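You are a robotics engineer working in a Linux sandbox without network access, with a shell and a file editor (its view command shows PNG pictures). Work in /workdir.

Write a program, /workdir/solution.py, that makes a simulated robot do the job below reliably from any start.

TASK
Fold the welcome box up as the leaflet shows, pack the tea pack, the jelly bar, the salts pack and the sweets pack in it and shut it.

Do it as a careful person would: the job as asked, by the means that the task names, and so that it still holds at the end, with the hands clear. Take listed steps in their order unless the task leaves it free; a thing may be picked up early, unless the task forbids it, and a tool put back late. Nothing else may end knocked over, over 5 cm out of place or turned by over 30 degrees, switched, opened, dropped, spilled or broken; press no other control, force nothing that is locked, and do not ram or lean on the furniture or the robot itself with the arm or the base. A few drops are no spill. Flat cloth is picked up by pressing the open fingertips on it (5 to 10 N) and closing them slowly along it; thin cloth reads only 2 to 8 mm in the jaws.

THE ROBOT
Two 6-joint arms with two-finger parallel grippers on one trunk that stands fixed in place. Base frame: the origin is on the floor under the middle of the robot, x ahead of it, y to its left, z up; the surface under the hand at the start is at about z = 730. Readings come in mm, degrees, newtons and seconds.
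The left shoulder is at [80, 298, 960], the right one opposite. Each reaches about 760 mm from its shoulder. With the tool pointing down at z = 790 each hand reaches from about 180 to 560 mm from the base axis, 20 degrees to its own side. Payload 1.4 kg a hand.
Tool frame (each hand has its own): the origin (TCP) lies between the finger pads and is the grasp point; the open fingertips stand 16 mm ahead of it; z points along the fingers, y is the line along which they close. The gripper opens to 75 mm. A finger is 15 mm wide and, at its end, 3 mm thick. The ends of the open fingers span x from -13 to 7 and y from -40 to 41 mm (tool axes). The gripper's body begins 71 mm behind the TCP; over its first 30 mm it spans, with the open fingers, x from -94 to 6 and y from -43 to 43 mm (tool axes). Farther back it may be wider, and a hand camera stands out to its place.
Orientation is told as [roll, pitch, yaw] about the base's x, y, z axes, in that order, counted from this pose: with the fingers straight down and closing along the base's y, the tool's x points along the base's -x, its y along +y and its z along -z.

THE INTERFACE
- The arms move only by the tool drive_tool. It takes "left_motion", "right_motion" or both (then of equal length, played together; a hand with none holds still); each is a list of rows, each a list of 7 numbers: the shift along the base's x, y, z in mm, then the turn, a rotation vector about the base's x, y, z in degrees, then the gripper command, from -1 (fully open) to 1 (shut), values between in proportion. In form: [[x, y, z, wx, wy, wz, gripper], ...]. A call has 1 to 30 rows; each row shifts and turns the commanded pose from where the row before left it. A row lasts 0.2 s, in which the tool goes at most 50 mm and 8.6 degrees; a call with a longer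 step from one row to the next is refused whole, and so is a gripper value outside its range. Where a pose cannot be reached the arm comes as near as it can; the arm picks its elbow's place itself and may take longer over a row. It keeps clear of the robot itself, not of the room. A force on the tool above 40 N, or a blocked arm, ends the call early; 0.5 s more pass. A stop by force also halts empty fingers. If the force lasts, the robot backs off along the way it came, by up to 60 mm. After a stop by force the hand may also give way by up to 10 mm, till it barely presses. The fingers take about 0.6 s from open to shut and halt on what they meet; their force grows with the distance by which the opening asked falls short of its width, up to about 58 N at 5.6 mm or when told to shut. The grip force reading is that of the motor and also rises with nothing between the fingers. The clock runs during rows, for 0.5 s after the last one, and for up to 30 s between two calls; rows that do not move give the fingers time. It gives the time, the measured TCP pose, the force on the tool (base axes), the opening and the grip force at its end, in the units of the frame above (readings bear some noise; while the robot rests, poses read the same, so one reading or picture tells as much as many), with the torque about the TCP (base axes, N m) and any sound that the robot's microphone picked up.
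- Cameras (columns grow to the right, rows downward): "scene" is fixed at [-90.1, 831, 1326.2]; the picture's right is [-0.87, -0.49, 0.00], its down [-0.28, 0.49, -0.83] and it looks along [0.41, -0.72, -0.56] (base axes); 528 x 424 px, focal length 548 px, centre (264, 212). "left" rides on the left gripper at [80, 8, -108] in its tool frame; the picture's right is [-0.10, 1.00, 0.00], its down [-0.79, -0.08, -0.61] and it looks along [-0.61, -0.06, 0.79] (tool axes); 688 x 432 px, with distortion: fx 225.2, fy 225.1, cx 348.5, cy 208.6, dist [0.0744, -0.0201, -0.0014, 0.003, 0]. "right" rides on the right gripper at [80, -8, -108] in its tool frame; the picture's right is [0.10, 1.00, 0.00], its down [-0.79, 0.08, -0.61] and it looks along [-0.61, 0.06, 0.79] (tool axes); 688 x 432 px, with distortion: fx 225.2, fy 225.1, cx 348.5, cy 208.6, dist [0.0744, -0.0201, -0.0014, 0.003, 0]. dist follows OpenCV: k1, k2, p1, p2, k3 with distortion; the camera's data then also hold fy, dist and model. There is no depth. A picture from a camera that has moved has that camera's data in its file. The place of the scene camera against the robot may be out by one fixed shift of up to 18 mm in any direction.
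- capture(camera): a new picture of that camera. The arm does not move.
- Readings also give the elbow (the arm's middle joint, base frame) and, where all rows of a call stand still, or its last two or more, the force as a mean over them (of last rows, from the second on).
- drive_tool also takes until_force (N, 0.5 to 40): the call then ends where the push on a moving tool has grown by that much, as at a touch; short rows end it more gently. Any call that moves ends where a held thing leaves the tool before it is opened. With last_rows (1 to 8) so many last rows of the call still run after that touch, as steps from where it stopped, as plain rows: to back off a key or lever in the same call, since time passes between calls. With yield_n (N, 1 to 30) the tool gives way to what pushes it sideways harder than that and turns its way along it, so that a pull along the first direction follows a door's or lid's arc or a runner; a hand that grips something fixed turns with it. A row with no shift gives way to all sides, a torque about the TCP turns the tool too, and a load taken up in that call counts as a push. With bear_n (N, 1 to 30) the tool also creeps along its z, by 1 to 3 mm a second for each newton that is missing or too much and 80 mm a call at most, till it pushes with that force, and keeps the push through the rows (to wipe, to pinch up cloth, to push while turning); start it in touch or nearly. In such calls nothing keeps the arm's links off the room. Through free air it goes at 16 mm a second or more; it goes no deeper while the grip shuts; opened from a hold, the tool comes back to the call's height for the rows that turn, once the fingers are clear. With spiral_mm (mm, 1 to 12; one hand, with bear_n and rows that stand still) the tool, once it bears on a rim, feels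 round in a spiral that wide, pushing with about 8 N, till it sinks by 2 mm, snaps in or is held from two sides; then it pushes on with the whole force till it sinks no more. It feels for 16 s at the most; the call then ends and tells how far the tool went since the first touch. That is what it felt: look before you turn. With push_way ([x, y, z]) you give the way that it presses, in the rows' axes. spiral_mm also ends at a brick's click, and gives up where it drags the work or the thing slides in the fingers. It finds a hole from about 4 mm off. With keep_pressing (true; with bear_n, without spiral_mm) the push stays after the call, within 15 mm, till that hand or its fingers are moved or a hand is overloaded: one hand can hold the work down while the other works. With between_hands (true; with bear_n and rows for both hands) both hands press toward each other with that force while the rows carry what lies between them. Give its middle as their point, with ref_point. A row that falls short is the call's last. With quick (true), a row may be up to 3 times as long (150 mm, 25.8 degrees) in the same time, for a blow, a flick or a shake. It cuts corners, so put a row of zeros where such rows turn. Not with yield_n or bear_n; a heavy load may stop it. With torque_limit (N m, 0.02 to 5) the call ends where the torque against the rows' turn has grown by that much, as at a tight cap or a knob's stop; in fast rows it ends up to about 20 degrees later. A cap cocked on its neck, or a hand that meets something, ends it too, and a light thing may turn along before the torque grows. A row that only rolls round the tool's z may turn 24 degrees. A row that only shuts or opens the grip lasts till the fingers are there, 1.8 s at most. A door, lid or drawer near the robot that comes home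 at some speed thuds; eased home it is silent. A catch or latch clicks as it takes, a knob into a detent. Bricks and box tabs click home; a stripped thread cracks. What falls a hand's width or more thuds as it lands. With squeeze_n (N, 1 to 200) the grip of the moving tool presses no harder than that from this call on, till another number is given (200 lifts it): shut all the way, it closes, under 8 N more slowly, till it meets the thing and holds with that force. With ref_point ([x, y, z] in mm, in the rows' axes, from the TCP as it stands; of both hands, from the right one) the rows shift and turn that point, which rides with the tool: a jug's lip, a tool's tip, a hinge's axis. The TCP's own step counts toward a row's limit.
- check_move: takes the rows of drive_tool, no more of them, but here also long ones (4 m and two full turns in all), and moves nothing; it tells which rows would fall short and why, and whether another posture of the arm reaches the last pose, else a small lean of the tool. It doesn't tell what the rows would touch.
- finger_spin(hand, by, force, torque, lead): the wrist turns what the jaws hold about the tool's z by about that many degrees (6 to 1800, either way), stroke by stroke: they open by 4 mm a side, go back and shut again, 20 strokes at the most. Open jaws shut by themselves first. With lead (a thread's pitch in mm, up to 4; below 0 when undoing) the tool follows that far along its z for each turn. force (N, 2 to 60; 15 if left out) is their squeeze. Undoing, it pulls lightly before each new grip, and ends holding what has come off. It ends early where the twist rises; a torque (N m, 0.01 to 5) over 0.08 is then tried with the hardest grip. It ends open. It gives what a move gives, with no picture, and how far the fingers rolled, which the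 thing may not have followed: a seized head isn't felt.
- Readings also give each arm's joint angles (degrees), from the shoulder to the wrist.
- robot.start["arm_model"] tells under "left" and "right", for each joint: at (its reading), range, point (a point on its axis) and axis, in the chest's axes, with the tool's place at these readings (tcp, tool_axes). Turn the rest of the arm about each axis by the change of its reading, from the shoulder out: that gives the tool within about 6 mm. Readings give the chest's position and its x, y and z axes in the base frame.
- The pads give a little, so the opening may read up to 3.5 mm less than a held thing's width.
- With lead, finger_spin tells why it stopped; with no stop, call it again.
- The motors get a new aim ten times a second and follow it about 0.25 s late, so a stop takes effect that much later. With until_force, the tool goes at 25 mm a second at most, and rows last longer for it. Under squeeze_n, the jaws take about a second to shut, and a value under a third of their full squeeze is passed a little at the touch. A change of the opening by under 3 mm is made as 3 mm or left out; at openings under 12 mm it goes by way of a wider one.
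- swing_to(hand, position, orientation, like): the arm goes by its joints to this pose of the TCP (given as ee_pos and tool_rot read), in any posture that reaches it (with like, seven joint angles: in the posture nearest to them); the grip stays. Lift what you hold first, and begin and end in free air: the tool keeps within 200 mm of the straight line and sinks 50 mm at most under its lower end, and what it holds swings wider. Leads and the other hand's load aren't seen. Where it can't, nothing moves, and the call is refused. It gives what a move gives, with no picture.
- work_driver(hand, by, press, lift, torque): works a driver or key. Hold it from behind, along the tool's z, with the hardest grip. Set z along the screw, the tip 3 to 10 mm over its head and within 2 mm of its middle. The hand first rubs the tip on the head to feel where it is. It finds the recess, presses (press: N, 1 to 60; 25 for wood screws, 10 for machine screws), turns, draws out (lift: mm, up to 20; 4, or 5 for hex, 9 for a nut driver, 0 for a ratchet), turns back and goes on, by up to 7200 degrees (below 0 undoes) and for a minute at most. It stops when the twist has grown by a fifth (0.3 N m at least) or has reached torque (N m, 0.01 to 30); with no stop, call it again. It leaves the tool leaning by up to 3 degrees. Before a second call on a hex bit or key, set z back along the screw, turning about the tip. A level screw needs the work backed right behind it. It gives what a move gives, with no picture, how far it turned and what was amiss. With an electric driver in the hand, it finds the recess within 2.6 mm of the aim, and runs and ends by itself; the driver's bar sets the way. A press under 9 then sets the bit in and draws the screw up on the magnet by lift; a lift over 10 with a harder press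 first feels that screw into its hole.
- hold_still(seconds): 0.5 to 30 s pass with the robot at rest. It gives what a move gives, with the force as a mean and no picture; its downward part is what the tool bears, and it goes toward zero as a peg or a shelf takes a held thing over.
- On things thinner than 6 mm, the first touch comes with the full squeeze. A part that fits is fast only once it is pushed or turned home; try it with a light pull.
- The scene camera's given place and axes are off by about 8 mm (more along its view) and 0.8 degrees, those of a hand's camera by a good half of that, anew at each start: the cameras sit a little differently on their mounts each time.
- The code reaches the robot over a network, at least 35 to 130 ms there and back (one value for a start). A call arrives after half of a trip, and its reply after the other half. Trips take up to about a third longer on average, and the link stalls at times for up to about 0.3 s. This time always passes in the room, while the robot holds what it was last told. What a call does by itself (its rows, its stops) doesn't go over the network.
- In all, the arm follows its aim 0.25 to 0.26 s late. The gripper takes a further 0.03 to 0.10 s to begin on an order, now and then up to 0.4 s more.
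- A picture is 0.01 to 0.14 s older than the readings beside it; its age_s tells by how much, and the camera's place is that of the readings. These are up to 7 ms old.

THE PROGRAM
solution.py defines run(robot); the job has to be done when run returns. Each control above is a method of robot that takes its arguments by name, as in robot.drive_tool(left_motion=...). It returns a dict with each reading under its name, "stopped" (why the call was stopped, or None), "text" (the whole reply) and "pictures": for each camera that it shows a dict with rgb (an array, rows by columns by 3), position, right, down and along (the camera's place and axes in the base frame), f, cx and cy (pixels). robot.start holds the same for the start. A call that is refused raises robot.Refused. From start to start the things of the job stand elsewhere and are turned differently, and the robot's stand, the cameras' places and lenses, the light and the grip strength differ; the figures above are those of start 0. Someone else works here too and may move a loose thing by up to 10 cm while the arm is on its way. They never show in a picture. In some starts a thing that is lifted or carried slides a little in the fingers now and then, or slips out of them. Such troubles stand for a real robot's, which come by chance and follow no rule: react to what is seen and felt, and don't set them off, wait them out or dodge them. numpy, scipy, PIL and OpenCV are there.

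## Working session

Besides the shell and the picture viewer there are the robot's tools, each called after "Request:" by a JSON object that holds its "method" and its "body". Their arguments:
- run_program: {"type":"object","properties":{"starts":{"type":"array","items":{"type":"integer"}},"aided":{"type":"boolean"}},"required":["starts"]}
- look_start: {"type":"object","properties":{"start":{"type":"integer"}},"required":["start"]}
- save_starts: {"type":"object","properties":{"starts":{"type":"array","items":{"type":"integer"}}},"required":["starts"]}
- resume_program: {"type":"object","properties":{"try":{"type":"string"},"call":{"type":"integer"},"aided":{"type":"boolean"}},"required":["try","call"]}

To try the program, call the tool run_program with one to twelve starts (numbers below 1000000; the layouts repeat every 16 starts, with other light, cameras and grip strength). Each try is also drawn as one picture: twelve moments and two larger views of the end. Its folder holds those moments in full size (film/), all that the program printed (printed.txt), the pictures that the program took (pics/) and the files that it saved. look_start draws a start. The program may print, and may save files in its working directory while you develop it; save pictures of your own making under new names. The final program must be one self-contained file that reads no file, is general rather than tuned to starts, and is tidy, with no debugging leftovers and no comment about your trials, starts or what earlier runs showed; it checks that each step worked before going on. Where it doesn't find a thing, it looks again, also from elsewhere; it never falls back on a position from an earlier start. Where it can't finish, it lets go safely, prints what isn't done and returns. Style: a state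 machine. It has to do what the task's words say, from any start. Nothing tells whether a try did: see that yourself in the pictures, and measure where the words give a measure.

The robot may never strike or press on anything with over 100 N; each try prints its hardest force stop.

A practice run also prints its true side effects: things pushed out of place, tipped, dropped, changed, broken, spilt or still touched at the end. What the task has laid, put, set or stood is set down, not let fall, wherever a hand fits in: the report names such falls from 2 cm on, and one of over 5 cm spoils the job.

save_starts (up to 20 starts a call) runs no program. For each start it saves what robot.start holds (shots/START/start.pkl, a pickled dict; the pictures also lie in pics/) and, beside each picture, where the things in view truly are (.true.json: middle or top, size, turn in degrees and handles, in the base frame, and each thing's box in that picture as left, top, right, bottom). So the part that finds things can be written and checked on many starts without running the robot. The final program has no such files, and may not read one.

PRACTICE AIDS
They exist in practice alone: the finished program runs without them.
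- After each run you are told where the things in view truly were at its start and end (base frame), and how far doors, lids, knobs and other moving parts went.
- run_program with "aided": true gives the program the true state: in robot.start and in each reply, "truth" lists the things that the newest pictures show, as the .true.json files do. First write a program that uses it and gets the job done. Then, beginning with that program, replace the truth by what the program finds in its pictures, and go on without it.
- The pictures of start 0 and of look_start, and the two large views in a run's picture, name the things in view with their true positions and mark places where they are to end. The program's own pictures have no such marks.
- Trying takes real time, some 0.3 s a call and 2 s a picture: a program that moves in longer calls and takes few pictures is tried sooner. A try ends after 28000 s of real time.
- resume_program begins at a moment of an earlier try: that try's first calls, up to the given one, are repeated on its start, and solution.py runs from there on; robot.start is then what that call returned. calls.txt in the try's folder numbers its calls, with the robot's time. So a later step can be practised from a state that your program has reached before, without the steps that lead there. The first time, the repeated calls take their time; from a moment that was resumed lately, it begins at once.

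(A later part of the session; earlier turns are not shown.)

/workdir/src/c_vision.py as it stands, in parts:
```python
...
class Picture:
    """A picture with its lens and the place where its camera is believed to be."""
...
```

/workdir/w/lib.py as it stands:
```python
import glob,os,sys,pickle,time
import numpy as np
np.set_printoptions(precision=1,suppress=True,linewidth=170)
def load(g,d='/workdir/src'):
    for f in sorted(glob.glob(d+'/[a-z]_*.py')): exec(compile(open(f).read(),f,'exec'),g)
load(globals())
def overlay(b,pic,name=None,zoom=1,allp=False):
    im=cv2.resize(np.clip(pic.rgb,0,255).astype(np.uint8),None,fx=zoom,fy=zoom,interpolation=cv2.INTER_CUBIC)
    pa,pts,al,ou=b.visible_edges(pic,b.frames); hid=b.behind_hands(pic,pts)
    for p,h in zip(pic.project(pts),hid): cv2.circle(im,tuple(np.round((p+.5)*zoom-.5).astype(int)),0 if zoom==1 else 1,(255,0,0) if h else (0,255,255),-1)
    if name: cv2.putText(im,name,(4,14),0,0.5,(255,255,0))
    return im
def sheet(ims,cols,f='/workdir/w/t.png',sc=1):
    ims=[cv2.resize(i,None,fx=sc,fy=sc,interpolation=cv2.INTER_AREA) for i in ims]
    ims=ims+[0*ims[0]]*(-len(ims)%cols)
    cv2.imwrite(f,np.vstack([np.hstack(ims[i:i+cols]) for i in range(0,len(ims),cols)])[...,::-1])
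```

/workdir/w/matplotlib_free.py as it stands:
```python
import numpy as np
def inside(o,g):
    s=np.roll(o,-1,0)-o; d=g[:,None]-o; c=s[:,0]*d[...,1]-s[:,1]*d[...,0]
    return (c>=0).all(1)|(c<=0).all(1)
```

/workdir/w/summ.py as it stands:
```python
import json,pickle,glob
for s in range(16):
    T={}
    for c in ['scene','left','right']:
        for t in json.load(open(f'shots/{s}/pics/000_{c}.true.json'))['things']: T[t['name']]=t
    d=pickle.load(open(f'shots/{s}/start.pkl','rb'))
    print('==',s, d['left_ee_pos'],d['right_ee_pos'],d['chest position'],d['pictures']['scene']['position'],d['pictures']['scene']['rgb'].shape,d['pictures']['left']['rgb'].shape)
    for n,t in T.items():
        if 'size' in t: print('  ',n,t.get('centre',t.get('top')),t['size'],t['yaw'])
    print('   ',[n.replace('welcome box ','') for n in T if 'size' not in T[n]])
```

```bash
cd /workdir; sed -n '1,56p;79,104p;145,148p;183,206p' w/steps3.py; sed -n '62,66p' w/steps.py | tail -1; cat solution.py | head -30; cat w/f.sh w/o.sh w/dry2.py
```

```text
from steps2 import *
def heard(H): return 'heard' in H.reply
def release(H,o):
    g=H.goal[o]; H.move({o:[g.shifted(),g.shifted((0,0,90))]},speed=120); H.move({o:[H.at(o,(-25,190,125),attitude(-60,15,0,5),40),H.at(o,(-10,215,130),attitude(0,10,0,10),60)]})
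def wall_clamp(H,o,F=14,x=-8):
    """hold a locked side wall from above"""
    A=lambda w,z,f=0: H.at(o,(x,90,z),attitude(0,28),w,push=(.2*f,0,-f))
    H.move({o:A(50,95)}); tlook(H,o)
    H.move({o:[A(40,60),A(40,25)]},speed=90); H.move({o:A(0,25)},rest=3,squeeze_n=40); H.move({o:A(0,25,F)},speed=80)
def wall_unclamp(H,o):
    g=H.goal[o]; H.move({o:g.shifted()}); H.move({o:g.shifted(width=40)},rest=1,squeeze_n=200); H.move({o:g.shifted((0,0,80),width=40)},speed=100)
def roll_side(H,s,x=-15,a0=36,r=28,sq=(15,24,32)):
    def A(p,lean,w,f=(0,0),pitch=25,x=x): return H.at(s,vec(x,*p),attitude(0,pitch,0,lean),w,-1,push=(0,*f))
    def K(a,t,i,lean,w=None,f=0,y=94.5,inw=0,r=r):
        p=chain_pt(a,t,i,r)
        if w is None: w=(y-p[0])/cosd(lean)
        return A(p,lean,w,f*vec(cosd(a+t+i+90),sind(a+t+i+90))-(inw,0))
    H.move({s:[A((207,85),55,70,pitch=15,x=0),A((200,44),58,0,pitch=15,x=0)]})
    H.move({s:[A(chain_pt(a0,0,0,32,14),58,0,pitch=20,x=0)]},speed=100)
    H.move({s:[K(a0+15,0,0,52,0,.3),K(68,2,2,40,0,.6),K(74,2,2,34,40,.6)]},speed=70)
    H.move({s:[K(88,5,4,32,40,1.2),K(91,14,10,30,40,3),K(91,30,12,26,42,3.2)]},speed=70)
    for k in ((90,48,11,24,None,3,101,.3),(90,66,11,26,None,3.2,98,.6),(90,82,12,26,None,3.4,96,.8),(90,95,14,24,None,3.8,95,.8),(90,90,35,16,None,3.5,94.5,.5),(90,88,55,7,None,2.8),(90,88,72,0,None,2),(90,88,84,0,None,1)):
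        H.move({s:K(*k)},speed=50)
    G=lambda w,z=28,f=0: H.at(s,vec(x,90.5,z),attitude(0,25,0,0),w,push=(.2*f,0,-f))
    H.move({s:G(0)},rest=5,squeeze_n=sq[0]); print('pinched',H.robot.ang()); mark(H,'p'); done=heard(H)
    for q in sq:
        H.move({s:G(0,28)},rest=1,squeeze_n=q); done|=heard(H)
        for z,f in ((28,.9*q),(18,1.2*q)):
            if not done: H.move({s:G(0,z,f)},speed=60,rest=1); done|=heard(H)
        if done: break
        z=pos(H,s)[2]; H.move({s:G(0,z)},speed=100); H.move({s:G(12,z)}); H.move({s:G(12,28)},speed=60)
    z=pos(H,s)[2]; H.move({s:G(0,z,3)},speed=100); H.move({s:G(40,z)},rest=1,squeeze_n=200); H.move({s:G(40,100)},speed=100); tlook(H,s); print('rest',H.robot.ang())
def reraise(H,s,x=-15,r=48,top=80):
    G=lambda y,z: H.at(s,vec(x,y,z),attitude(0,25,0,54),70,1)
    H.move({s:[G(235,70),G(225,25)]}); H.move({s:[G(220,7),G(165,7)]},speed=70)
    def A(a,f=0,out=0):
        t=vec(0,-sind(a),cosd(a)); return H.at(s,vec(x,93+r*cosd(a)+out,r*sind(a))-1.5*t,attitude(0,25,0,np.interp(a,[25,90],[54,30])),70,1,push=f*t)
    H.move({s:[A(a,.5+a/50) for a in np.linspace(15,top,5)]},speed=70,rest=2)
    H.move({s:[A(55),A(35),A(30,0,60)]},speed=110); tlook(H,s); print('rest',H.robot.ang())
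# name: hand, width gripped, spot in the carton (x,y mirrored), grip offset along x, pitch, lean
PACK={'jelly bar':(LEFT,30,(4,9.5),0,30,0),'tea pack':(LEFT,42,(4,52),0,30,-6),'sweets pack':(RIGHT,56,(-19,43),8,24,-3),'salts pack':(RIGHT,62,(25,43),-8,35,-6)}
PAD=vec(-1,0,11)
def pack_goal(H,name,z,w,dx=0):
    s,_,(x,y),off,pitch,lean=PACK[name]; return H.at(s,(x+off+dx,y,z),attitude(0,pitch,0,lean),w,anchor=PAD)
def put_pack(H,name):
    s,w,_,off,pitch,lean=PACK[name]; t=H.robot.T[name]; b=H.robot.T['welcome box']
    c=vec(*t['centre'][:2],739)+(H.belief.place[:3]-b['centre'])*(1,1,0); y=t['yaw']+(90 if w>50 else 0); y=wrap(y+s*35,180)-s*35
    R=attitude(y,pitch); c=c+off*turn(y*Z)[:,0]; A=lambda z,w: Goal(c+z*Z,R,w,PAD); wo=min(75,w+24)
    print(name,'yaw',y,H.plan(s,[A(60,wo),A(0,wo)])[1])
    H.move({s:[H.at(s,(-15,200,120),attitude(0,25),wo),A(100,wo),A(30,wo)]}); H.settle(s); H.move({s:A(0,wo)},speed=80); H.settle(s)
    H.move({s:A(0,0)},rest=3,squeeze_n=10); w=H.arms[s].width
    H.move({s:[A(95,0),H.at(s,(-15,190,105),attitude(0,pitch),0,anchor=PAD),pack_goal(H,name,100,0,-10)]}); tlook(H,s)
    H.move({s:[pack_goal(H,name,75,0),pack_goal(H,name,32,0)]},speed=100); H.settle(s,1); H.move({s:pack_goal(H,name,11,0)},speed=50)
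    H.move({s:pack_goal(H,name,11,w+7)},rest=2); H.move({s:[pack_goal(H,name,100,w+7,-10)]},speed=100); tlook(H,s)
    t=H.robot.T[name]; b=H.robot.T['welcome box']; print(name,'at',fm((np.array(t['centre'])-b['centre'])@turn((b['yaw']+90)*Z)),t['yaw']-b['yaw']-90,t.get('tilt'))
    H.move({s:H.at(s,(-15,215,130),attitude(0,25),60)},squeeze_n=200)
def wing_roll(H,S,top=120,beta=45,u=78,v=30,hold=2):
    o,up,n=lid_frame(H); w0={s:H.belief.angle(('wing',s)) for s in S}
    def A(s,e,w=0,back=0,f=0):
        eh=Y*cosd(e)+n*sind(e); z=-(cosd(beta)*up+sind(beta)*eh); x=cosd(beta)*eh-sind(beta)*up
        return H.at(s,o+85*Y+u*up+v*eh-back*z,np.array([x,np.cross(z,x),z]).T,w,anchor=MID,push=-f*Z)
    H.move({s:A(s,w0[s],50,65) for s in S})
    for s in S: tlook(H,s)
    H.move({s:A(s,w0[s],50) for s in S},speed=80); H.move({s:[A(s,w0[s],w) for w in(25,0)] for s in S},rest=1,squeeze_n=30)
    lo=top*.54
    def roll(a,b,f=1): H.move({s:[A(s,e,f=f) for e in np.linspace(a[i],b[i],5)[1:]] for i,s in enumerate(S)},rest=3)
    roll((0,0),(50,50)); roll((50,50),(top,50)); roll((top,50),(lo,lo)); roll((lo,lo),(lo-10,top)); roll((lo-10,top),(lo,lo),0)
    H.move({s:[A(s,lo,24),A(s,lo,24,60)] for s in S},squeeze_n=200)
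    for s in S: tlook(H,s)
def wing_flat(H,S,u=58,r=36,pitch=60,top=168):
    o,up,n=lid_frame(H); w0=np.mean([H.belief.angle(('wing',s)) for s in S]); R=attitude(-90,pitch)
    def A(s,e,f=0,out=0,more=0):
        p=o+85*Y+u*up+r*(Y*cosd(e)+n*sind(e))+1.5*(Y*sind(e)-n*cosd(e)); w=(o+u*up)[0]-p[0]+np.interp(e,[90,130],[14,1])
        return H.at(s,p+out*Y,R,max(w+more,0),-1,push=-f*sind(e)*Y)
    H.move({s:[A(s,w0,0,70),A(s,w0,0,15)] for s in S},speed=120)
    for ee in np.array_split(np.linspace(w0,top,9),4): H.move({s:[A(s,e,np.interp(e,[w0,110],[1,4])) for e in ee] for s in S},speed=60)
    wait(H,2); print('peak',H.robot.ang())
    H.move({s:[A(s,e) for e in np.linspace(top,90,4)]+[A(s,90,0,70)] for s in S},speed=90)
    for s in S: tlook(H,s)
def lid_axes(H,lid,tuck):
    a=H.belief.angle('back'); o=vec(56+57*cosd(a),0,.8+57*sind(a)); d=lambda t: vec(cosd(a+t),0,sind(a+t))
    return o,d(lid),d(lid+90),d(lid+tuck),d(lid+tuck+90)
def tuck_goal(H,s,l,t,f=0,perp=0,off=0,r=38,y=6):
    o,up,n,d,m=lid_axes(H,l,t); lean=-np.interp(l+t,[50,120],[8,20])
    return H.at(s,o+109.6*up+r*d+y*Y-(1+off+3*sind(np.clip(l+t-90+lean,0,90)))*m,attitude(-90,32,lean),0,push=f*m+perp*n)
def stop_goal(H,o,z,ahead,f=0,fwd=0,x=64): return H.at(o,(x,10,z),attitude(-90,30,ahead),0,push=(-fwd,0,-f))
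def lid_goal(H,s,l,u,f=0,off=0,y=14,ahead=12,along=0):
    o,up,n,_,_=lid_axes(H,l,0); return H.at(s,o+u*up+y*Y-(1+off+3*cosd(l+ahead))*n,attitude(-90,28,ahead),0,push=f*n+along*up)
def shut(H,s,top=110,r=35,y=4,M=6,u=45):
    o=-s; l0=H.belief.angle('lid')
    def G(l,t,lam,w=0,f=0,down=0,away=0,off=0,perp=0):
        p,up,n,d,m=lid_axes(H,l,t); R=attitude(-90,30,-lam); rel=l+t-lam
        q=p+109.6*up+r*d+y*Y-(.8+off+3*max(0,-cosd(rel)))*m-away*R[:,2]
        return H.at(s,q,R,w,1 if w<45 else 0,push=f*m-down*up+perp*n)
    H.move({s:G(l0,0,0,50,away=50)}); tlook(H,s)
    H.move({s:G(l0,0,0,50)},speed=80); H.move({s:G(l0,0,0,0)},rest=2,squeeze_n=45)
    H.move({s:G(l0,0,0,down=7)},speed=80)
    H.move({s:[G(0,t,t,down=7) for t in np.linspace(0,68,7)[1:]]},spin=35)
    H.move({s:[G(0,78,64,8,down=7),G(0,90,60,13,down=7)]},speed=60,spin=25,squeeze_n=200); H.move({s:[G(3,102,58,20,M,perp=.5),G(5,top,55,40,M,perp=1.5)]},speed=60,spin=25)
    H.move({s:[G(12,top,42,40,M,perp=2),G(20,top,30,40,M,perp=2)]},speed=60,spin=25)
    H.belief.expect('lid',20,5); H.belief.expect('tuck',top,5); B=lambda l,f=0,off=0,along=0: lid_goal(H,o,l,u,f,off,along=along)
    H.move({o:[B(20,0,20).shifted(o*200*Y+30*Z),B(20,0,30).shifted(o*120*Y),B(20,0,20)]}); H.move({o:[B(20),B(20,2)]},speed=70); mark(H,'l1')
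    for l in(32,44,55,64,73): H.move({s:G(l,top,24,40,M,perp=.7),o:B(l,3.5,0,2*sind(l))},speed=60)
    mark(H,'l2'); H.belief.expect('lid',76,5)
    H.move({s:[G(73,100,24,40),G(73,100,24,40,off=20).shifted(10*Z)],o:[B(75,3)]*2},speed=80); print(H.robot.ang())
    H.move({o:[B(85,6),B(92,12)]},speed=60,rest=2); print(H.robot.ang())
    L=lambda f=0,off=0,l=92: lid_goal(H,s,l,95,f,off,y=20,ahead=-20)
    H.move({s:[L(0,35).shifted(-30*X),L(0,25)]}); H.move({s:[L(),L(15)]},speed=70,rest=2); print(H.robot.ang()); H.belief.expect('lid',90,5)
    H.move({h:[H.goal[h].shifted(),H.goal[h].shifted(80*Z+h*30*Y)] for h in SIDES},speed=80); H.move({h:H.at(h,(-10,200,170),attitude(0,15),60) for h in SIDES})
    wait(H,3); tlook(H,s); print('rest',H.robot.ang())
    a=T(H,name)[0]
import sys; sys.path.insert(0,'/workdir/w')
from steps3 import *
@main
def run(robot,st):
    H=resume(Hands,robot,'066_start13','w2'); VERB[0]=1
    H.move({LEFT:H.at(LEFT,(-10,220,170),attitude(0,15),60),RIGHT:H.at(RIGHT,(20,160,250),attitude(-90,40),50)})
    shut(H,RIGHT)
#!/bin/bash
/workdir/w/o.sh $1 | sed -E "s/ (${2:-[LR](BE|FE|OW|IW|WT)})[=~]-?[0-9]+//g" | cut -c1-${3:-175}
#!/bin/bash
# o.sh run [filter]
for f in /workdir/runs/$1*/out.txt; do echo "== $f"; sed -E 's/ [LR][A-Z][A-Z]=-?[12]\b//g; s/ \[[lr]F\([^]]*\]//' $f | grep -vE "${2:-^resumed}"; done; date +%H:%M
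from dry import *
import dry
mv=dry.move
def move(H,paths,**o):
    P={s:p if isinstance(p,list) else [p] for s,p in paths.items()}
    if len(paths)==1 or len(P[1])!=len(P[-1]): return mv(H,paths)
    for i in range(len(P[1])):
        for s in P: mv(H,{s:P[s][i]})
Hands.move=move
```

```bash
cd /workdir; cat w/dry.py; cat w/t13.py; python w/t11.py >/dev/null 2>&1; cat w/t11.py
```

```text
"""offline check of reach and clearance: replaces Hands.move"""
import sys; sys.path.insert(0,'/workdir/w')
import aid
from aid import *
from scipy.spatial import ConvexHull
from matplotlib_free import inside
def parts(w):
    P={}
    for s in(1,-1):
        P[f'tip{s}']=[(x,s*(w/2+t),z) for xs,T,z in(((6.5,-8.5),3,14.5),((6.5,-18),7,-.5)) for x in xs for t in(0,T)]
        P[f'fin{s}']=[(x,s*(w/2+t),z) for xs,T,z in(((6.5,-18),7,-.5),((6.5,-55),22,-60),((6.5,-55),22,-71)) for x in xs for t in(0,T)]
        P[f'web{s}']=[(x,s*(w/2+t),z) for x,z in((-38,-30),(-94,-66),(-94,-71),(-38,-71)) for t in(0,8)]
    P['stalk']=[(x+a,b,z+a) for x,z in((-14,-140),(75,-125)) for a in(-5,5) for b in(-6,6)]+[(-14,0,-130)]
    P['body']=[(x,y,z) for x in(6,-94) for y in(-43,43) for z in(-71,-101)]
    P['cam']=[(80+x,y,-108+z) for x in(-15,15) for y in(-24,24) for z in(-15,15)]
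    P['wrist']=[(-44+32*cosd(a),32*sind(a),z) for a in range(0,360,45) for z in(-101,-210)]
    return {k:np.array(v,float) for k,v in P.items()}
GRID={}
for n,(_,_,_,o) in PANELS.items():
    o=np.array(o,float); g=np.mgrid[o[:,0].min():o[:,0].max():4,o[:,1].min():o[:,1].max():4].reshape(2,-1).T
    e=np.vstack([np.linspace(a,b,int(np.linalg.norm(b-a)/2)+2) for a,b in zip(o,np.roll(o,-1,0))])
    g=np.vstack([g[inside(o,g)],e]); GRID[n]=np.c_[g,np.zeros(len(g))]
_eq={}
def eqs(w):
    w=round(w)
    if w not in _eq: _eq[w]={k:(ConvexHull(v).equations,v) for k,v in parts(w).items()}
    return _eq[w]
IGN=set(); TOL=[2]; QUIET=[0]; WORST=[]
def clash(H,tcp,fr,w):
    out={}; F=H.belief.frames
    for k,(E,v) in eqs(w).items():
        z=(tcp+v@fr.T)[:,2].min()-730
        if z<(-2 if k[:3]=="tip" else TOL[0]+4): out[k[:3]+'/table']=z
        for n,g in GRID.items():
            if n in IGN and k[:3] in('tip','fin','web'): continue
            if k[:3]=='tip' and abs(F[n][0][2,2])>.99 and (g[0]@F[n][0].T+F[n][1])[2]<736: continue
            p=(g@F[n][0].T+F[n][1]-tcp)@fr
            p=p[(np.abs(p-v.mean(0))<np.ptp(v,axis=0)/2+8).all(1)]
            if len(p):
                d=(p@E[:,:3].T+E[:,3]).max(1).min()
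                if d<TOL[0]: kk=k[:3]+'/'+(cname(n) if n!='base' else 'base'); out[kk]=min(d,out.get(kk,99))
    return out
def axis(tcp,fr): return tcp+np.array([(-44,0,z) for z in(-85,-130,-170,-210)])@fr.T
def segs(H,s,j,g):
    a=H.arms[s]; _,_,ax,pv=a.chain(j); j=j+np.cross(ax,g.point-pv)@g.push/STIFFNESS
    tcp,fr,ax,pv=a.chain(j); wc=pv[5]+ax[5]*((pv[4]-pv[5])@ax[5]); d=ax[4]*np.sign(ax[4]@(wc-pv[2])); L=lambda a,b: np.linspace(a,b,8)
    return dict(motor=L(wc,wc+60*d),axis=L(wc,tcp+fr@vec(-44,0,-86)),body=L(tcp+fr@vec(-94,0,-86),tcp+fr@vec(6,0,-86)),fore=L(pv[2],pv[3]),cam=L(tcp+fr@vec(0,0,-130),tcp+fr@vec(80,0,-108)))
def move(H,paths,**o):
    paths={s:p if isinstance(p,list) else [p] for s,p in paths.items()}; line=sys._getframe(1); line=line.f_back if line.f_code.co_name=='move' else line; msg=''
    for s,path in paths.items():
        a=H.goal[s]; arm=H.arms[s]; bad={}
        for i,b in enumerate(path):
            rv=turn_vector(b.frame@a.frame.T); n=int(max(np.linalg.norm(b.tcp-a.tcp)/10,np.linalg.norm(rv)/6,abs(b.width-a.width)/15))+1
            for k in np.arange(1,n+1)/n:
                tcp,fr=a.tcp+(b.tcp-a.tcp)*k,turn(rv*k)@a.frame
                arm.joints,m=arm.solve(tcp,fr,arm.joints)
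                c=clash(H,tcp,fr,a.width+(b.width-a.width)*k)
                _,_,ax,pv=arm.chain(arm.joints); wc=pv[5]+ax[5]*((pv[4]-pv[5])@ax[5]); d=ax[4]*np.sign(ax[4]@(wc-pv[2])); mo=wc+np.outer([20,45,62],d); F=H.belief.frames
                for pn in('lid','tuck',('wing',1),('wing',-1)):
                    dd=np.linalg.norm((GRID[pn]@F[pn][0].T+F[pn][1])[:,None]-mo,axis=2).min()-36
                    if dd<TOL[0]: c['motor/'+cname(pn)]=dd
                mg=np.minimum(arm.joints-arm.limits[:,0],arm.limits[:,1]-arm.joints)
                if m>1: c['REACH%d'%mg.argmin()]=-m
                elif mg.min()<5: c['margin%d'%mg.argmin()]=mg.min()
                cam=tcp+fr@vec(80,0,-108)
                if cam[2]<860 and cam[0]<192: c['cam/trunk']=cam[0]-192
                if len(paths)==1:
                    A,B=segs(H,s,arm.joints,b),segs(H,-s,H.arms[-s].joints,H.goal[-s])
                    for p in A:
                        for q in B:
                            d=np.linalg.norm(A[p][:,None]-B[q],axis=2).min()-(72 if 'motor' in(p,q) or 'fore' in(p,q) else 50 if 'cam' in(p,q) else 92)
                            if d<TOL[0]: c[f'ARM{p}/{q}']=d
                for kk,v in c.items():
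                    if v<bad.get(kk,(1e9,))[0]: bad[kk]=(v,i+k)
            a=b
        H.goal[s]=a; arm.told_width=arm.width=a.width
        if bad: msg+=' '+NAME[s][0]+': '+' '.join(f'{k}={v:.0f}@{i:.1f}' for k,(v,i) in bad.items())
        WORST.extend((k,v) for k,(v,i) in bad.items())
    if msg and not QUIET[0]: print(f'  {line.f_code.co_name}:{line.f_lineno}{msg}')
    return True
class Fake:
    n=0; now=[]; T={}
    def ang(s): return ''
    def hold_still(s,**k): return None
Hands.move=move; Hands.look=lambda s,side: None; Hands.settle=lambda *a,**k: None; Hands.note=lambda s,r: r; Hands.miss=lambda s,side: np.zeros(3)
aid.mark=mark=lambda *a: None; aid.truth_place=lambda *a: None
def world(x=360,y=0,yaw=0,**ang):
    m=pickle.load(open('/workdir/runs/035_start13/mark_e.pkl','rb')); H=undump(Hands,Fake(),m['state'])
    H.belief.state[:48]=0; H.belief.place[:]=x,y,730.8,yaw; H.belief.state[ANGLES]=0; angles(H,**ang)
    for s in SIDES:
        g=H.goal[s]=H.at(s,(-10,215,130),attitude(0,10,0,10),60); H.arms[s].joints=H.arms[s].solve(g.tcp,g.frame,H.arms[s].zero)[0]
    return H
def angles(H,**ang):
    k={cname(n):n for n in CREASES}
    for n,v in ang.items():
        for nn in([n] if n in k else ['L'+n,'R'+n]): H.belief.state[ANGLES][CREASES.index(k[nn])]=v
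def ignore(*names):
    IGN.clear(); IGN.update(n for n in CREASES if cname(n) in names or cname(n)[1:] in names)
from dry2 import *; from steps3 import *
TOL[0]=6
H=world(375,-2,-8,FW=90,BW=90,FE=90,BE=90,OW=90,WT=90,IW=89,LW=97); IGN.update(['tuck']); shut(H,-1)
from lib import *
ims=[]
for k in range(16):
    st=pickle.load(open(f'/workdir/shots/{k}/start.pkl','rb')); p=Picture(st['pictures']['scene'])
    xs=np.arange(900,100,-2.5); ys=np.arange(600,-500,-2.5)
    G=np.stack(list(np.meshgrid(xs,ys,indexing='ij'))+[np.full((len(xs),len(ys)),730.)],-1); px=p.project(G).astype(np.float32)
    im=cv2.remap(p.raw.astype(np.uint8),px[...,0],px[...,1],cv2.INTER_LINEAR).copy()
    for x in range(200,900,100): cv2.line(im,(0,int((900-x)/2.5)),(440,int((900-x)/2.5)),(0,255,255) if x==600 else (0,110,110)); cv2.putText(im,str(x),(0,int((900-x)/2.5)),0,.35,(0,255,255))
    for y in (-200,0,200): cv2.line(im,(int((600-y)/2.5),0),(int((600-y)/2.5),320),(0,110,110))
    cv2.putText(im,str(k),(410,15),0,.5,(255,255,0)); ims.append(im)
sheet(ims,4)
```

View /workdir/w/t.png

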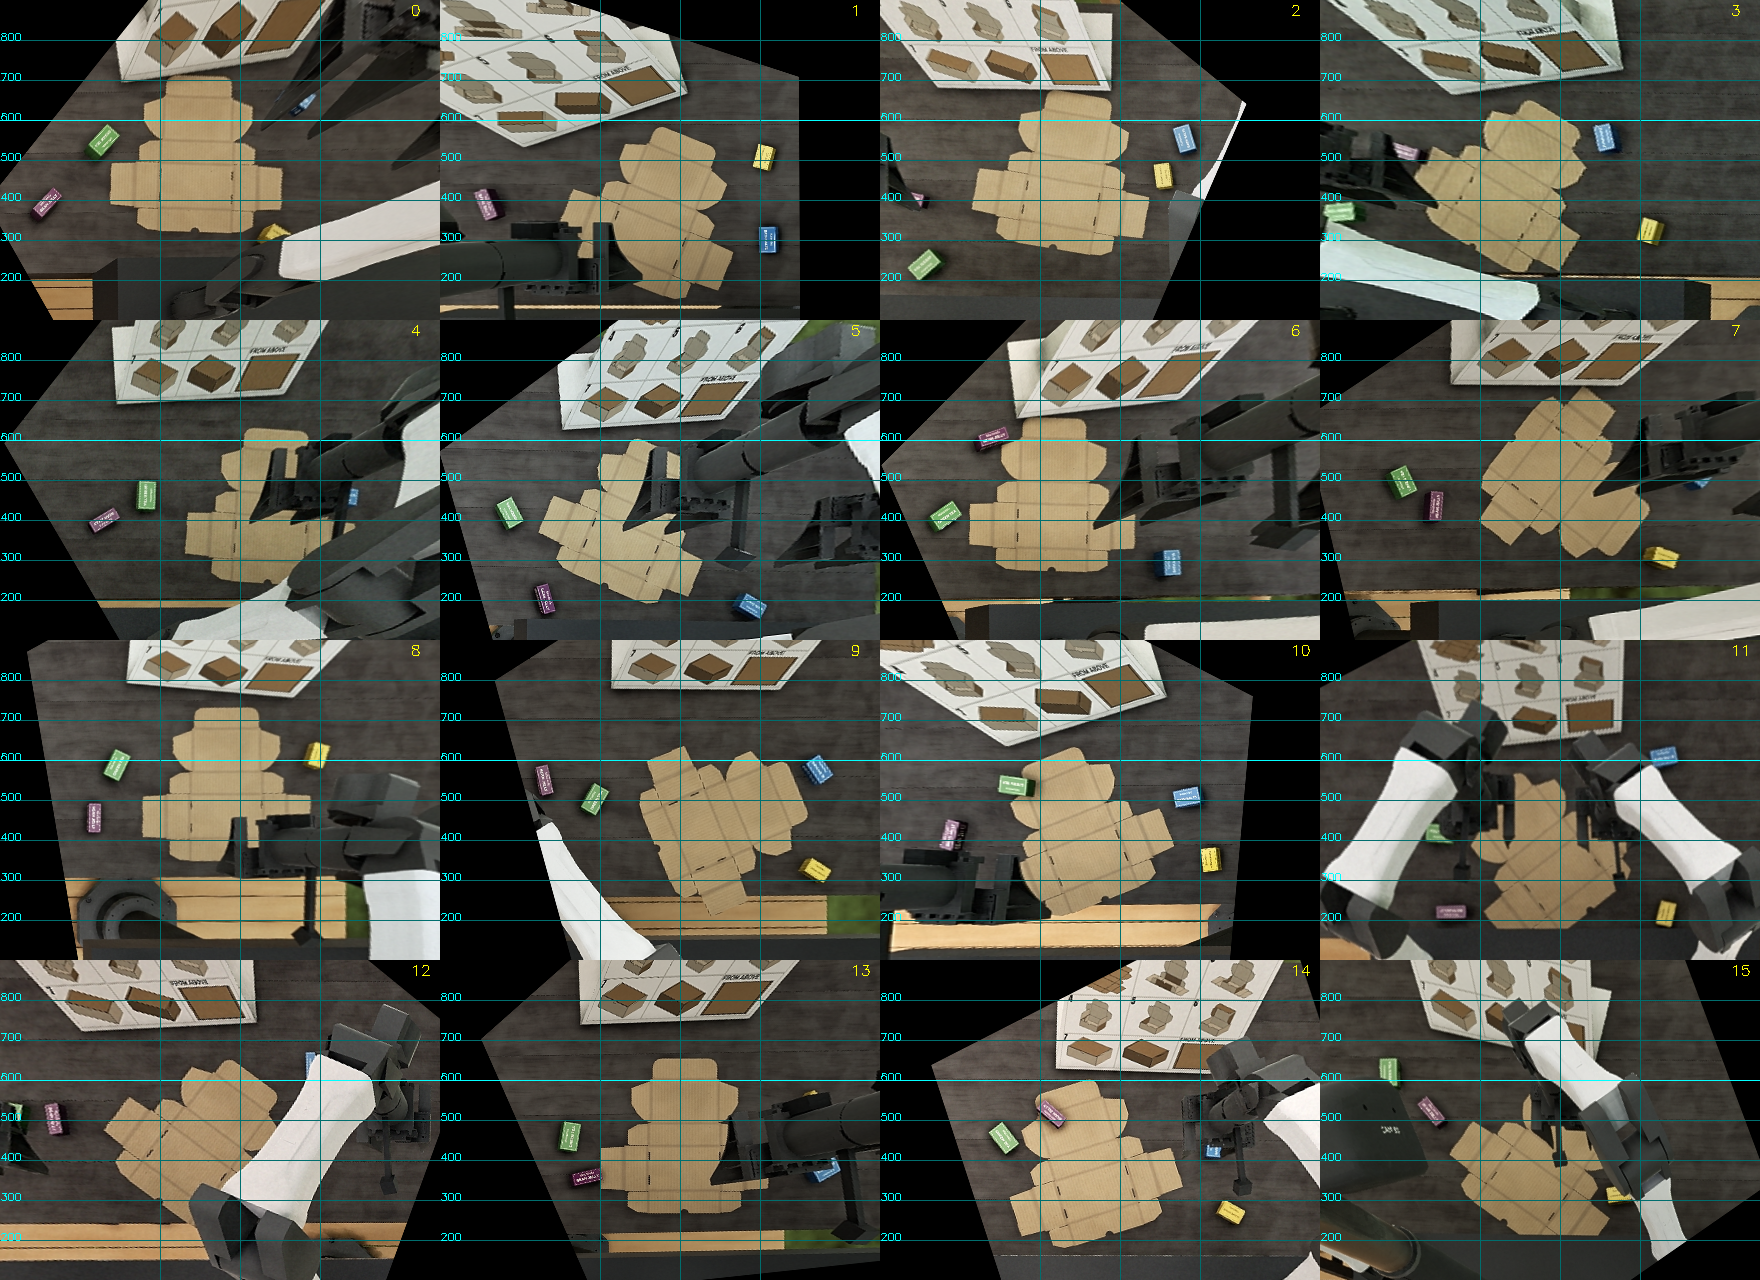

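```bash
cd /workdir; ls runs/043_start13 runs/043_start13/film | head -40 | tr '\n' ' '; ls runs/066_start13/film | tr '\n' ' '; ls start0/pics
```

```text
runs/043_start13: calls.txt film film.png mark_b.pkl mark_e4.pkl mark_r2.pkl o093.jpg o094.jpg o097.jpg o116.jpg o119.jpg o134.jpg o141.jpg o146.jpg o150.jpg o157.jpg o160.jpg out.txt p093.pkl p094.pkl p097.pkl p116.pkl p119.pkl p134.pkl p141.pkl p146.pkl p150.pkl p157.pkl p160.pkl pics printed.txt solution.py  runs/043_start13/film: 00_151s.png 01_159s.png 02_168s.png 03_188s.png 04_199s.png 00_453s.png 01_453s.png 02_479s.png 03_479s.png 04_505s.png 05_505s.png 06_532s.png 07_532s.png 08_561s.png 09_561s.png 10_583s.png 11_583s.png 000_left.json
000_left.png
000_right.json
000_right.png
000_scene.json
000_scene.png
```

```bash
cd /workdir; cat > w/v1.py <<'E'
from lib import *
import sys
fs=sys.argv[2:]; ims=[]
for f in fs:
    r,n=f.split(':'); m=pickle.load(open(glob.glob(f'/workdir/runs/{r}*/p{int(n):03d}.pkl')[0],'rb'))
    im=m['data']['rgb'].copy(); cv2.putText(im,f,(4,14),0,.5,(255,255,0)); ims.append(im)
sheet(ims,int(sys.argv[1]),sc=.9)
E
for r in 043 061 064 066 071; do ls runs/${r}*/p*.pkl | sed 's/.*\/p//; s/.pkl//' | tr '\n' ' '; echo; done; python w/v1.py 3 043:116 043:134 043:146 043:157 043:150 043:97
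```

```text
093 094 097 116 119 134 141 146 150 157 160 
204 208 209 
210 211 214 222 224 256 260 261 
269 276 284 289 296 303 309 316 318 319 321 322 331 332 340 341 
344 366 
```

View /workdir/w/t.png

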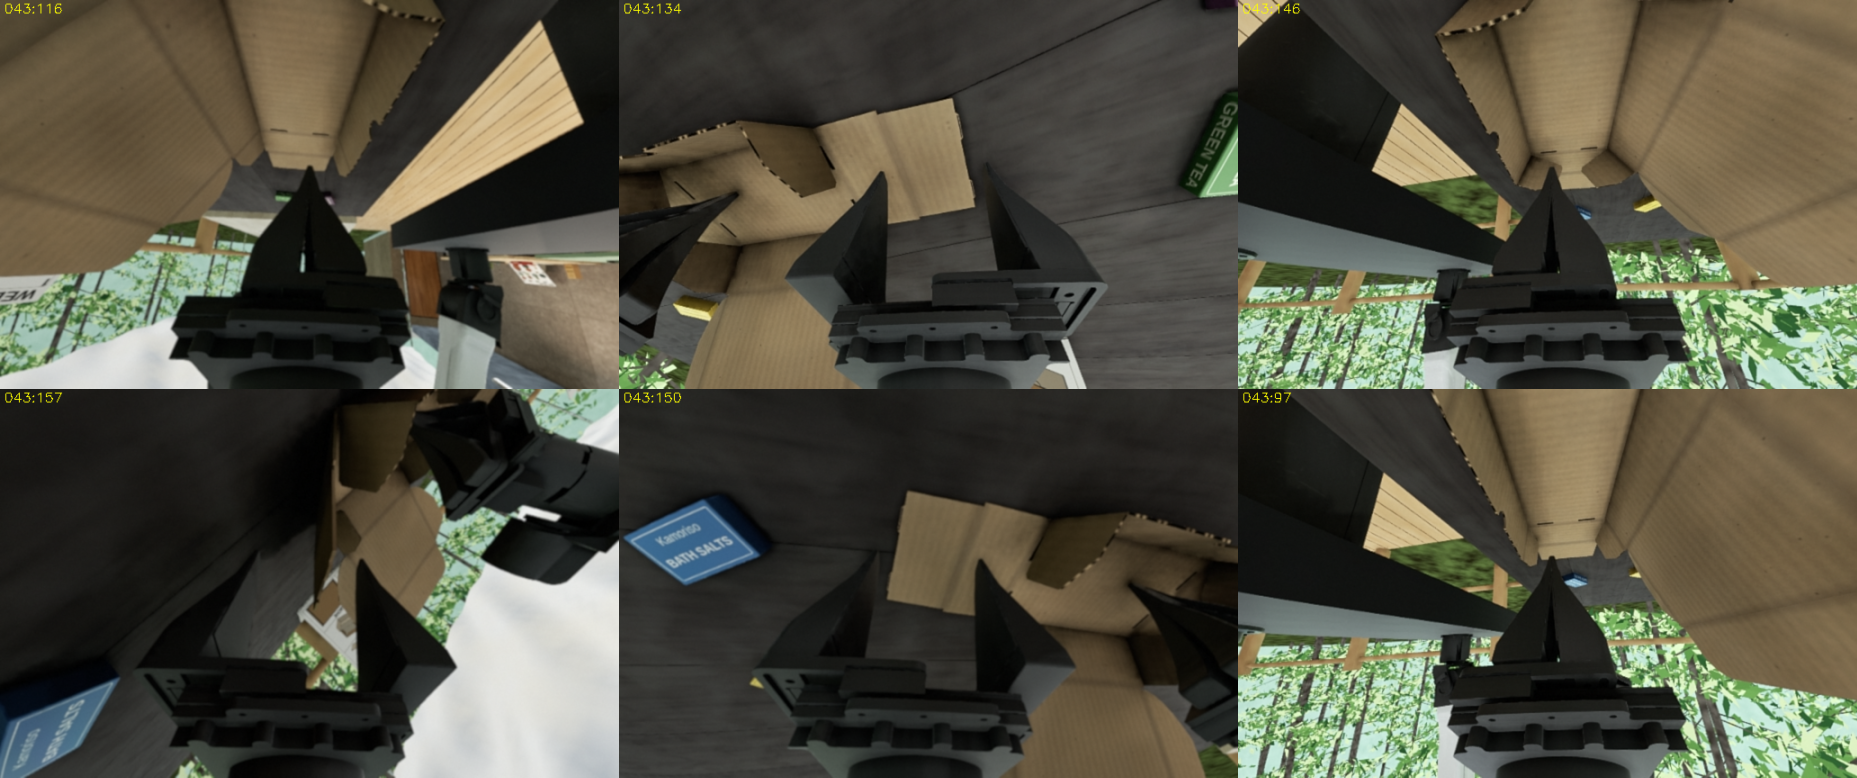

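```bash
cd /workdir; ls shots | tr '\n' ' '; ls shots/0 shots/0/pics; cat > w/v2.py <<'E'
from lib import *
import json
S={}
for d in sorted(glob.glob('/workdir/shots/*')):
    st=pickle.load(open(d+'/start.pkl','rb'))
    for cam in ('left','right','scene'):
        p=Picture(st['pictures'][cam]); T=json.load(open(glob.glob(f'{d}/pics/*{cam}.true.json')[0]))
        T=T if isinstance(T,list) else T['things']
        for t in T:
            if not t['name'].endswith(('pack','bar')): continue
            k=[k for k in t if 'box' in k][0]; l,u,r,b=map(int,t[k]); w=p.rgb[max(u,0):b+1,max(l,0):r+1].reshape(-1,3)
            if len(w)<150: continue
            hsv=cv2.cvtColor(w[None]/255,cv2.COLOR_RGB2HSV)[0]; m=(hsv[:,1]>.25)&(hsv[:,2]>.16)
            if m.mean()<.3: continue
            h=(hsv[m,0]-10)%360+10
            S.setdefault((t['name'],cam=='scene'),[]).append([*np.percentile(h,(15,50,85)),*np.percentile(hsv[m,1]*100,(15,50,85)),*np.percentile(hsv[m,2]*255,(15,50,85))])
for k,v in sorted(S.items()):
    v=np.array(v); print(k,len(v),'\n min',v.min(0).round(),'\n med',np.median(v,0).round(),'\n max',v.max(0).round())
print(t)
E
python w/v2.py
```

```text
0 1 10 11 12 13 14 15 2 3 4 5 6 7 8 9 shots/0:
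pics
start.pkl

shots/0/pics:
000_left.json
000_left.png
000_left.true.json
000_right.json
000_right.png
000_right.true.json
000_scene.json
000_scene.png
000_scene.true.jsonTraceback (most recent call last):
  File "/workdir/w/v2.py", line 11, in <module>
    k=[k for k in t if 'box' in k][0]; l,u,r,b=map(int,t[k]); w=p.rgb[max(u,0):b+1,max(l,0):r+1].reshape(-1,3)
      ~~~~~~~~~~~~~~~~~~~~~~~~~~~~^^^
IndexError: list index out of range
```

```bash
cd /workdir; python -c "
import json; T=json.load(open('shots/0/pics/000_scene.true.json')); T=T if isinstance(T,list) else T['things']
for t in T:
    if 'now' not in t: print(t)" | cut -c1-330
```

```text
{'name': 'welcome box', 'centre': [411.0, 125.0, 731.0], 'size': [186.0, 112.0, 2.0], 'yaw': -92.0, 'tilt': 0, 'foot_top_z': [730.0, 732.0], 'box': [159, 180, 262, 244]}
{'name': 'tea pack', 'centre': [513.0, 364.0, 738.0], 'size': [68.0, 42.0, 17.0], 'yaw': 137.0, 'tilt': 0, 'foot_top_z': [730.0, 747.0], 'box': [69, 241, 98, 277]}
{'name': 'welcome box inside', 'top': [415.0, 125.0, 732.0], 'size': [147.0, 86.0], 'yaw': -92.0}
{'name': 'jelly bar', 'centre': [364.0, 502.0, 738.0], 'size': [72.0, 30.0, 17.0], 'yaw': -44.0, 'tilt': 0, 'foot_top_z': [730.0, 747.0], 'box': [78, 322, 104, 372]}
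{'name': 'salts pack', 'centre': [617.0, -112.0, 738.0], 'size': [62.0, 40.0, 17.0], 'yaw': -129.0, 'tilt': 0, 'foot_top_z': [730.0, 747.0], 'box': [182, 126, 210, 144]}
{'name': 'sweets pack', 'centre': [275.0, -58.0, 738.0], 'size': [56.0, 36.0, 17.0], 'yaw': 57.0, 'tilt': 0, 'foot_top_z': [730.0, 747.0], 'box': [300, 171, 319, 191]}
```

Request:
{"method": "save_starts", "body": {"starts": [16,17,18,19,20,21,22,23,24,25,26,27,28,29,30,31]}}

```text
shots/16: start.pkl, pics/000_scene.true.json, pics/000_right.true.json, pics/000_left.true.json
shots/17: start.pkl, pics/000_scene.true.json, pics/000_right.true.json, pics/000_left.true.json
shots/18: start.pkl, pics/000_scene.true.json, pics/000_right.true.json, pics/000_left.true.json
shots/19: start.pkl, pics/000_scene.true.json, pics/000_right.true.json, pics/000_left.true.json
shots/20: start.pkl, pics/000_scene.true.json, pics/000_right.true.json, pics/000_left.true.json
shots/21: start.pkl, pics/000_scene.true.json, pics/000_right.true.json, pics/000_left.true.json
shots/22: start.pkl, pics/000_scene.true.json, pics/000_right.true.json, pics/000_left.true.json
shots/23: start.pkl, pics/000_scene.true.json, pics/000_right.true.json, pics/000_left.true.json
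shots/24: start.pkl, pics/000_scene.true.json, pics/000_right.true.json, pics/000_left.true.json
shots/25: start.pkl, pics/000_scene.true.json, pics/000_right.true.json, pics/000_left.true.json
shots/26: start.pkl, pics/000_scene.true.json, pics/000_right.true.json, pics/000_left.true.json
shots/27: start.pkl, pics/000_scene.true.json, pics/000_right.true.json, pics/000_left.true.json
shots/28: start.pkl, pics/000_scene.true.json, pics/000_right.true.json, pics/000_left.true.json
shots/29: start.pkl, pics/000_scene.true.json, pics/000_right.true.json, pics/000_left.true.json
shots/30: start.pkl, pics/000_scene.true.json, pics/000_right.true.json, pics/000_left.true.json
shots/31: start.pkl, pics/000_scene.true.json, pics/000_right.true.json, pics/000_left.true.json
```

```bash
cd /workdir; sed -i "s/k=\[k for k in t if 'box' in k\]\[0\]; l,u,r,b=map(int,t\[k\])/l,u,r,b=map(int,t.get('box',(0,0,0,0)))/; s/^print(t)//" w/v2.py; python w/v2.py; cat > w/v3.py <<'E'
from lib import *
ims=[]
for k in range(16,32):
    st=pickle.load(open(f'/workdir/shots/{k}/start.pkl','rb'))
    p=Picture(st['pictures']['left' if k%2 else 'right']); ims.append(np.clip(p.rgb,0,255).astype(np.uint8))
sheet(ims,4,sc=.62)
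E
python w/v3.py; python w/summ.py | cut -c1-200 | head -20
```

```text
('jelly bar', False) 4 
 min [ 30.  35.  38.  28.  33.  38.  90. 127. 159.] 
 med [ 32.  37. 182.  28.  35.  39. 102. 152. 188.] 
 max [ 33.  40. 329.  30.  36.  40. 118. 165. 196.]
('jelly bar', True) 12 
 min [ 25.  32. 328.  26.  28.  30.  55.  71.  99.] 
 med [324. 327. 335.  28.  34.  41.  70. 119. 133.] 
 max [333. 337. 344.  38.  61.  75. 118. 148. 185.]
('salts pack', False) 54 
 min [ 37.  40.  42.  27.  29.  35.  46.  68. 157.] 
 med [203. 205. 210.  31.  41.  55.  71. 182. 208.] 
 max [207. 210. 212.  38.  53.  72. 148. 232. 256.]
('salts pack', True) 24 
 min [ 38. 200. 205.  27.  30.  38.  45.  73. 148.] 
 med [204. 206. 209.  31.  40.  59.  60. 164. 201.] 
 max [207. 209. 211.  42.  60.  72. 103. 199. 217.]
('sweets pack', False) 54 
 min [ 41.  44.  46.  26.  31.  44.  50.  87. 137.] 
 med [ 45.  51.  52.  44.  50.  69.  80. 189. 232.] 
 max [ 49.  54.  62.  59.  69.  80. 150. 242. 262.]
('sweets pack', True) 25 
 min [ 42.  46.  47.  33.  38.  55.  52. 117. 201.] 
 med [ 45.  49.  51.  43.  53.  70.  74. 203. 236.] 
 max [ 48.  52.  54.  60.  65.  86. 124. 249. 263.]
('tea pack', False) 26 
 min [ 38.  89. 102.  26.  28.  32.  47.  76. 166.] 
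 med [100. 104. 106.  27.  31.  40.  62. 174. 192.] 
 max [104. 108. 110.  32.  41.  60. 139. 213. 222.]
('tea pack', True) 25 
 min [ 40.  87.  97.  26.  28.  32.  45.  53. 131.] 
 med [ 97. 101. 106.  28.  34.  44.  59. 168. 181.] 
 max [105. 107. 110.  36.  50.  60. 150. 195. 201.]
== 0 [281.0, 278.3, 985.6] [272.0, -11.7, 940.6] [0.0, -0.1, 959.9] [ -90.1  831.  1326.2] (424, 528, 3) (432, 688, 3)
   welcome box [411.0, 125.0, 731.0] [186.0, 112.0, 2.0] -92.0
   tea pack [513.0, 364.0, 738.0] [68.0, 42.0, 17.0] 137.0
   welcome box inside [415.0, 125.0, 732.0] [147.0, 86.0] -92.0
   jelly bar [364.0, 502.0, 738.0] [72.0, 30.0, 17.0] -44.0
   salts pack [617.0, -112.0, 738.0] [62.0, 40.0, 17.0] -129.0
   sweets pack [275.0, -58.0, 738.0] [56.0, 36.0, 17.0] 57.0
    ['right front ear', 'right wall top', 'right outer wall', 'right inner wall', 'front wall', 'left front ear', 'left wall top', 'left outer wall', 'left inner wall', 'right back ear']
== 1 [285.2, 170.4, 981.3] [262.9, -73.9, 979.9] [0.2, -0.2, 959.9] [ 350.3 -548.9 1459.2] (424, 528, 3) (432, 688, 3)
   welcome box [313.0, 71.0, 731.0] [186.0, 112.0, 2.0] -112.0
   tea pack [283.0, 348.0, 738.0] [68.0, 42.0, 17.0] 120.0
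   welcome box inside [317.0, 70.0, 732.0] [147.0, 86.0] -112.0
   jelly bar [399.0, 442.0, 738.0] [72.0, 30.0, 17.0] -157.0
   salts pack [315.0, -234.0, 738.0] [62.0, 40.0, 17.0] -178.0
   sweets pack [516.0, -223.0, 738.0] [56.0, 36.0, 17.0] 165.0
    ['right wall top', 'right inner wall', 'right outer wall', 'left front ear', 'right back ear', 'left outer wall', 'front wall', 'right front ear', 'left wall top', 'left inner wall']
== 2 [308.0, 245.5, 1016.6] [388.3, -421.3, 941.3] [-0.1, 0.1, 959.9] [ 136.3 -435.3 1655.4] (424, 528, 3) (432, 688, 3)
   welcome box [398.0, 131.0, 731.0] [186.0, 112.0, 2.0] -99.0
   tea pack [239.0, 445.0, 738.0] [68.0, 42.0, 17.0] 133.0
   welcome box inside [402.0, 131.0, 732.0] [147.0, 86.0] -99.0
```

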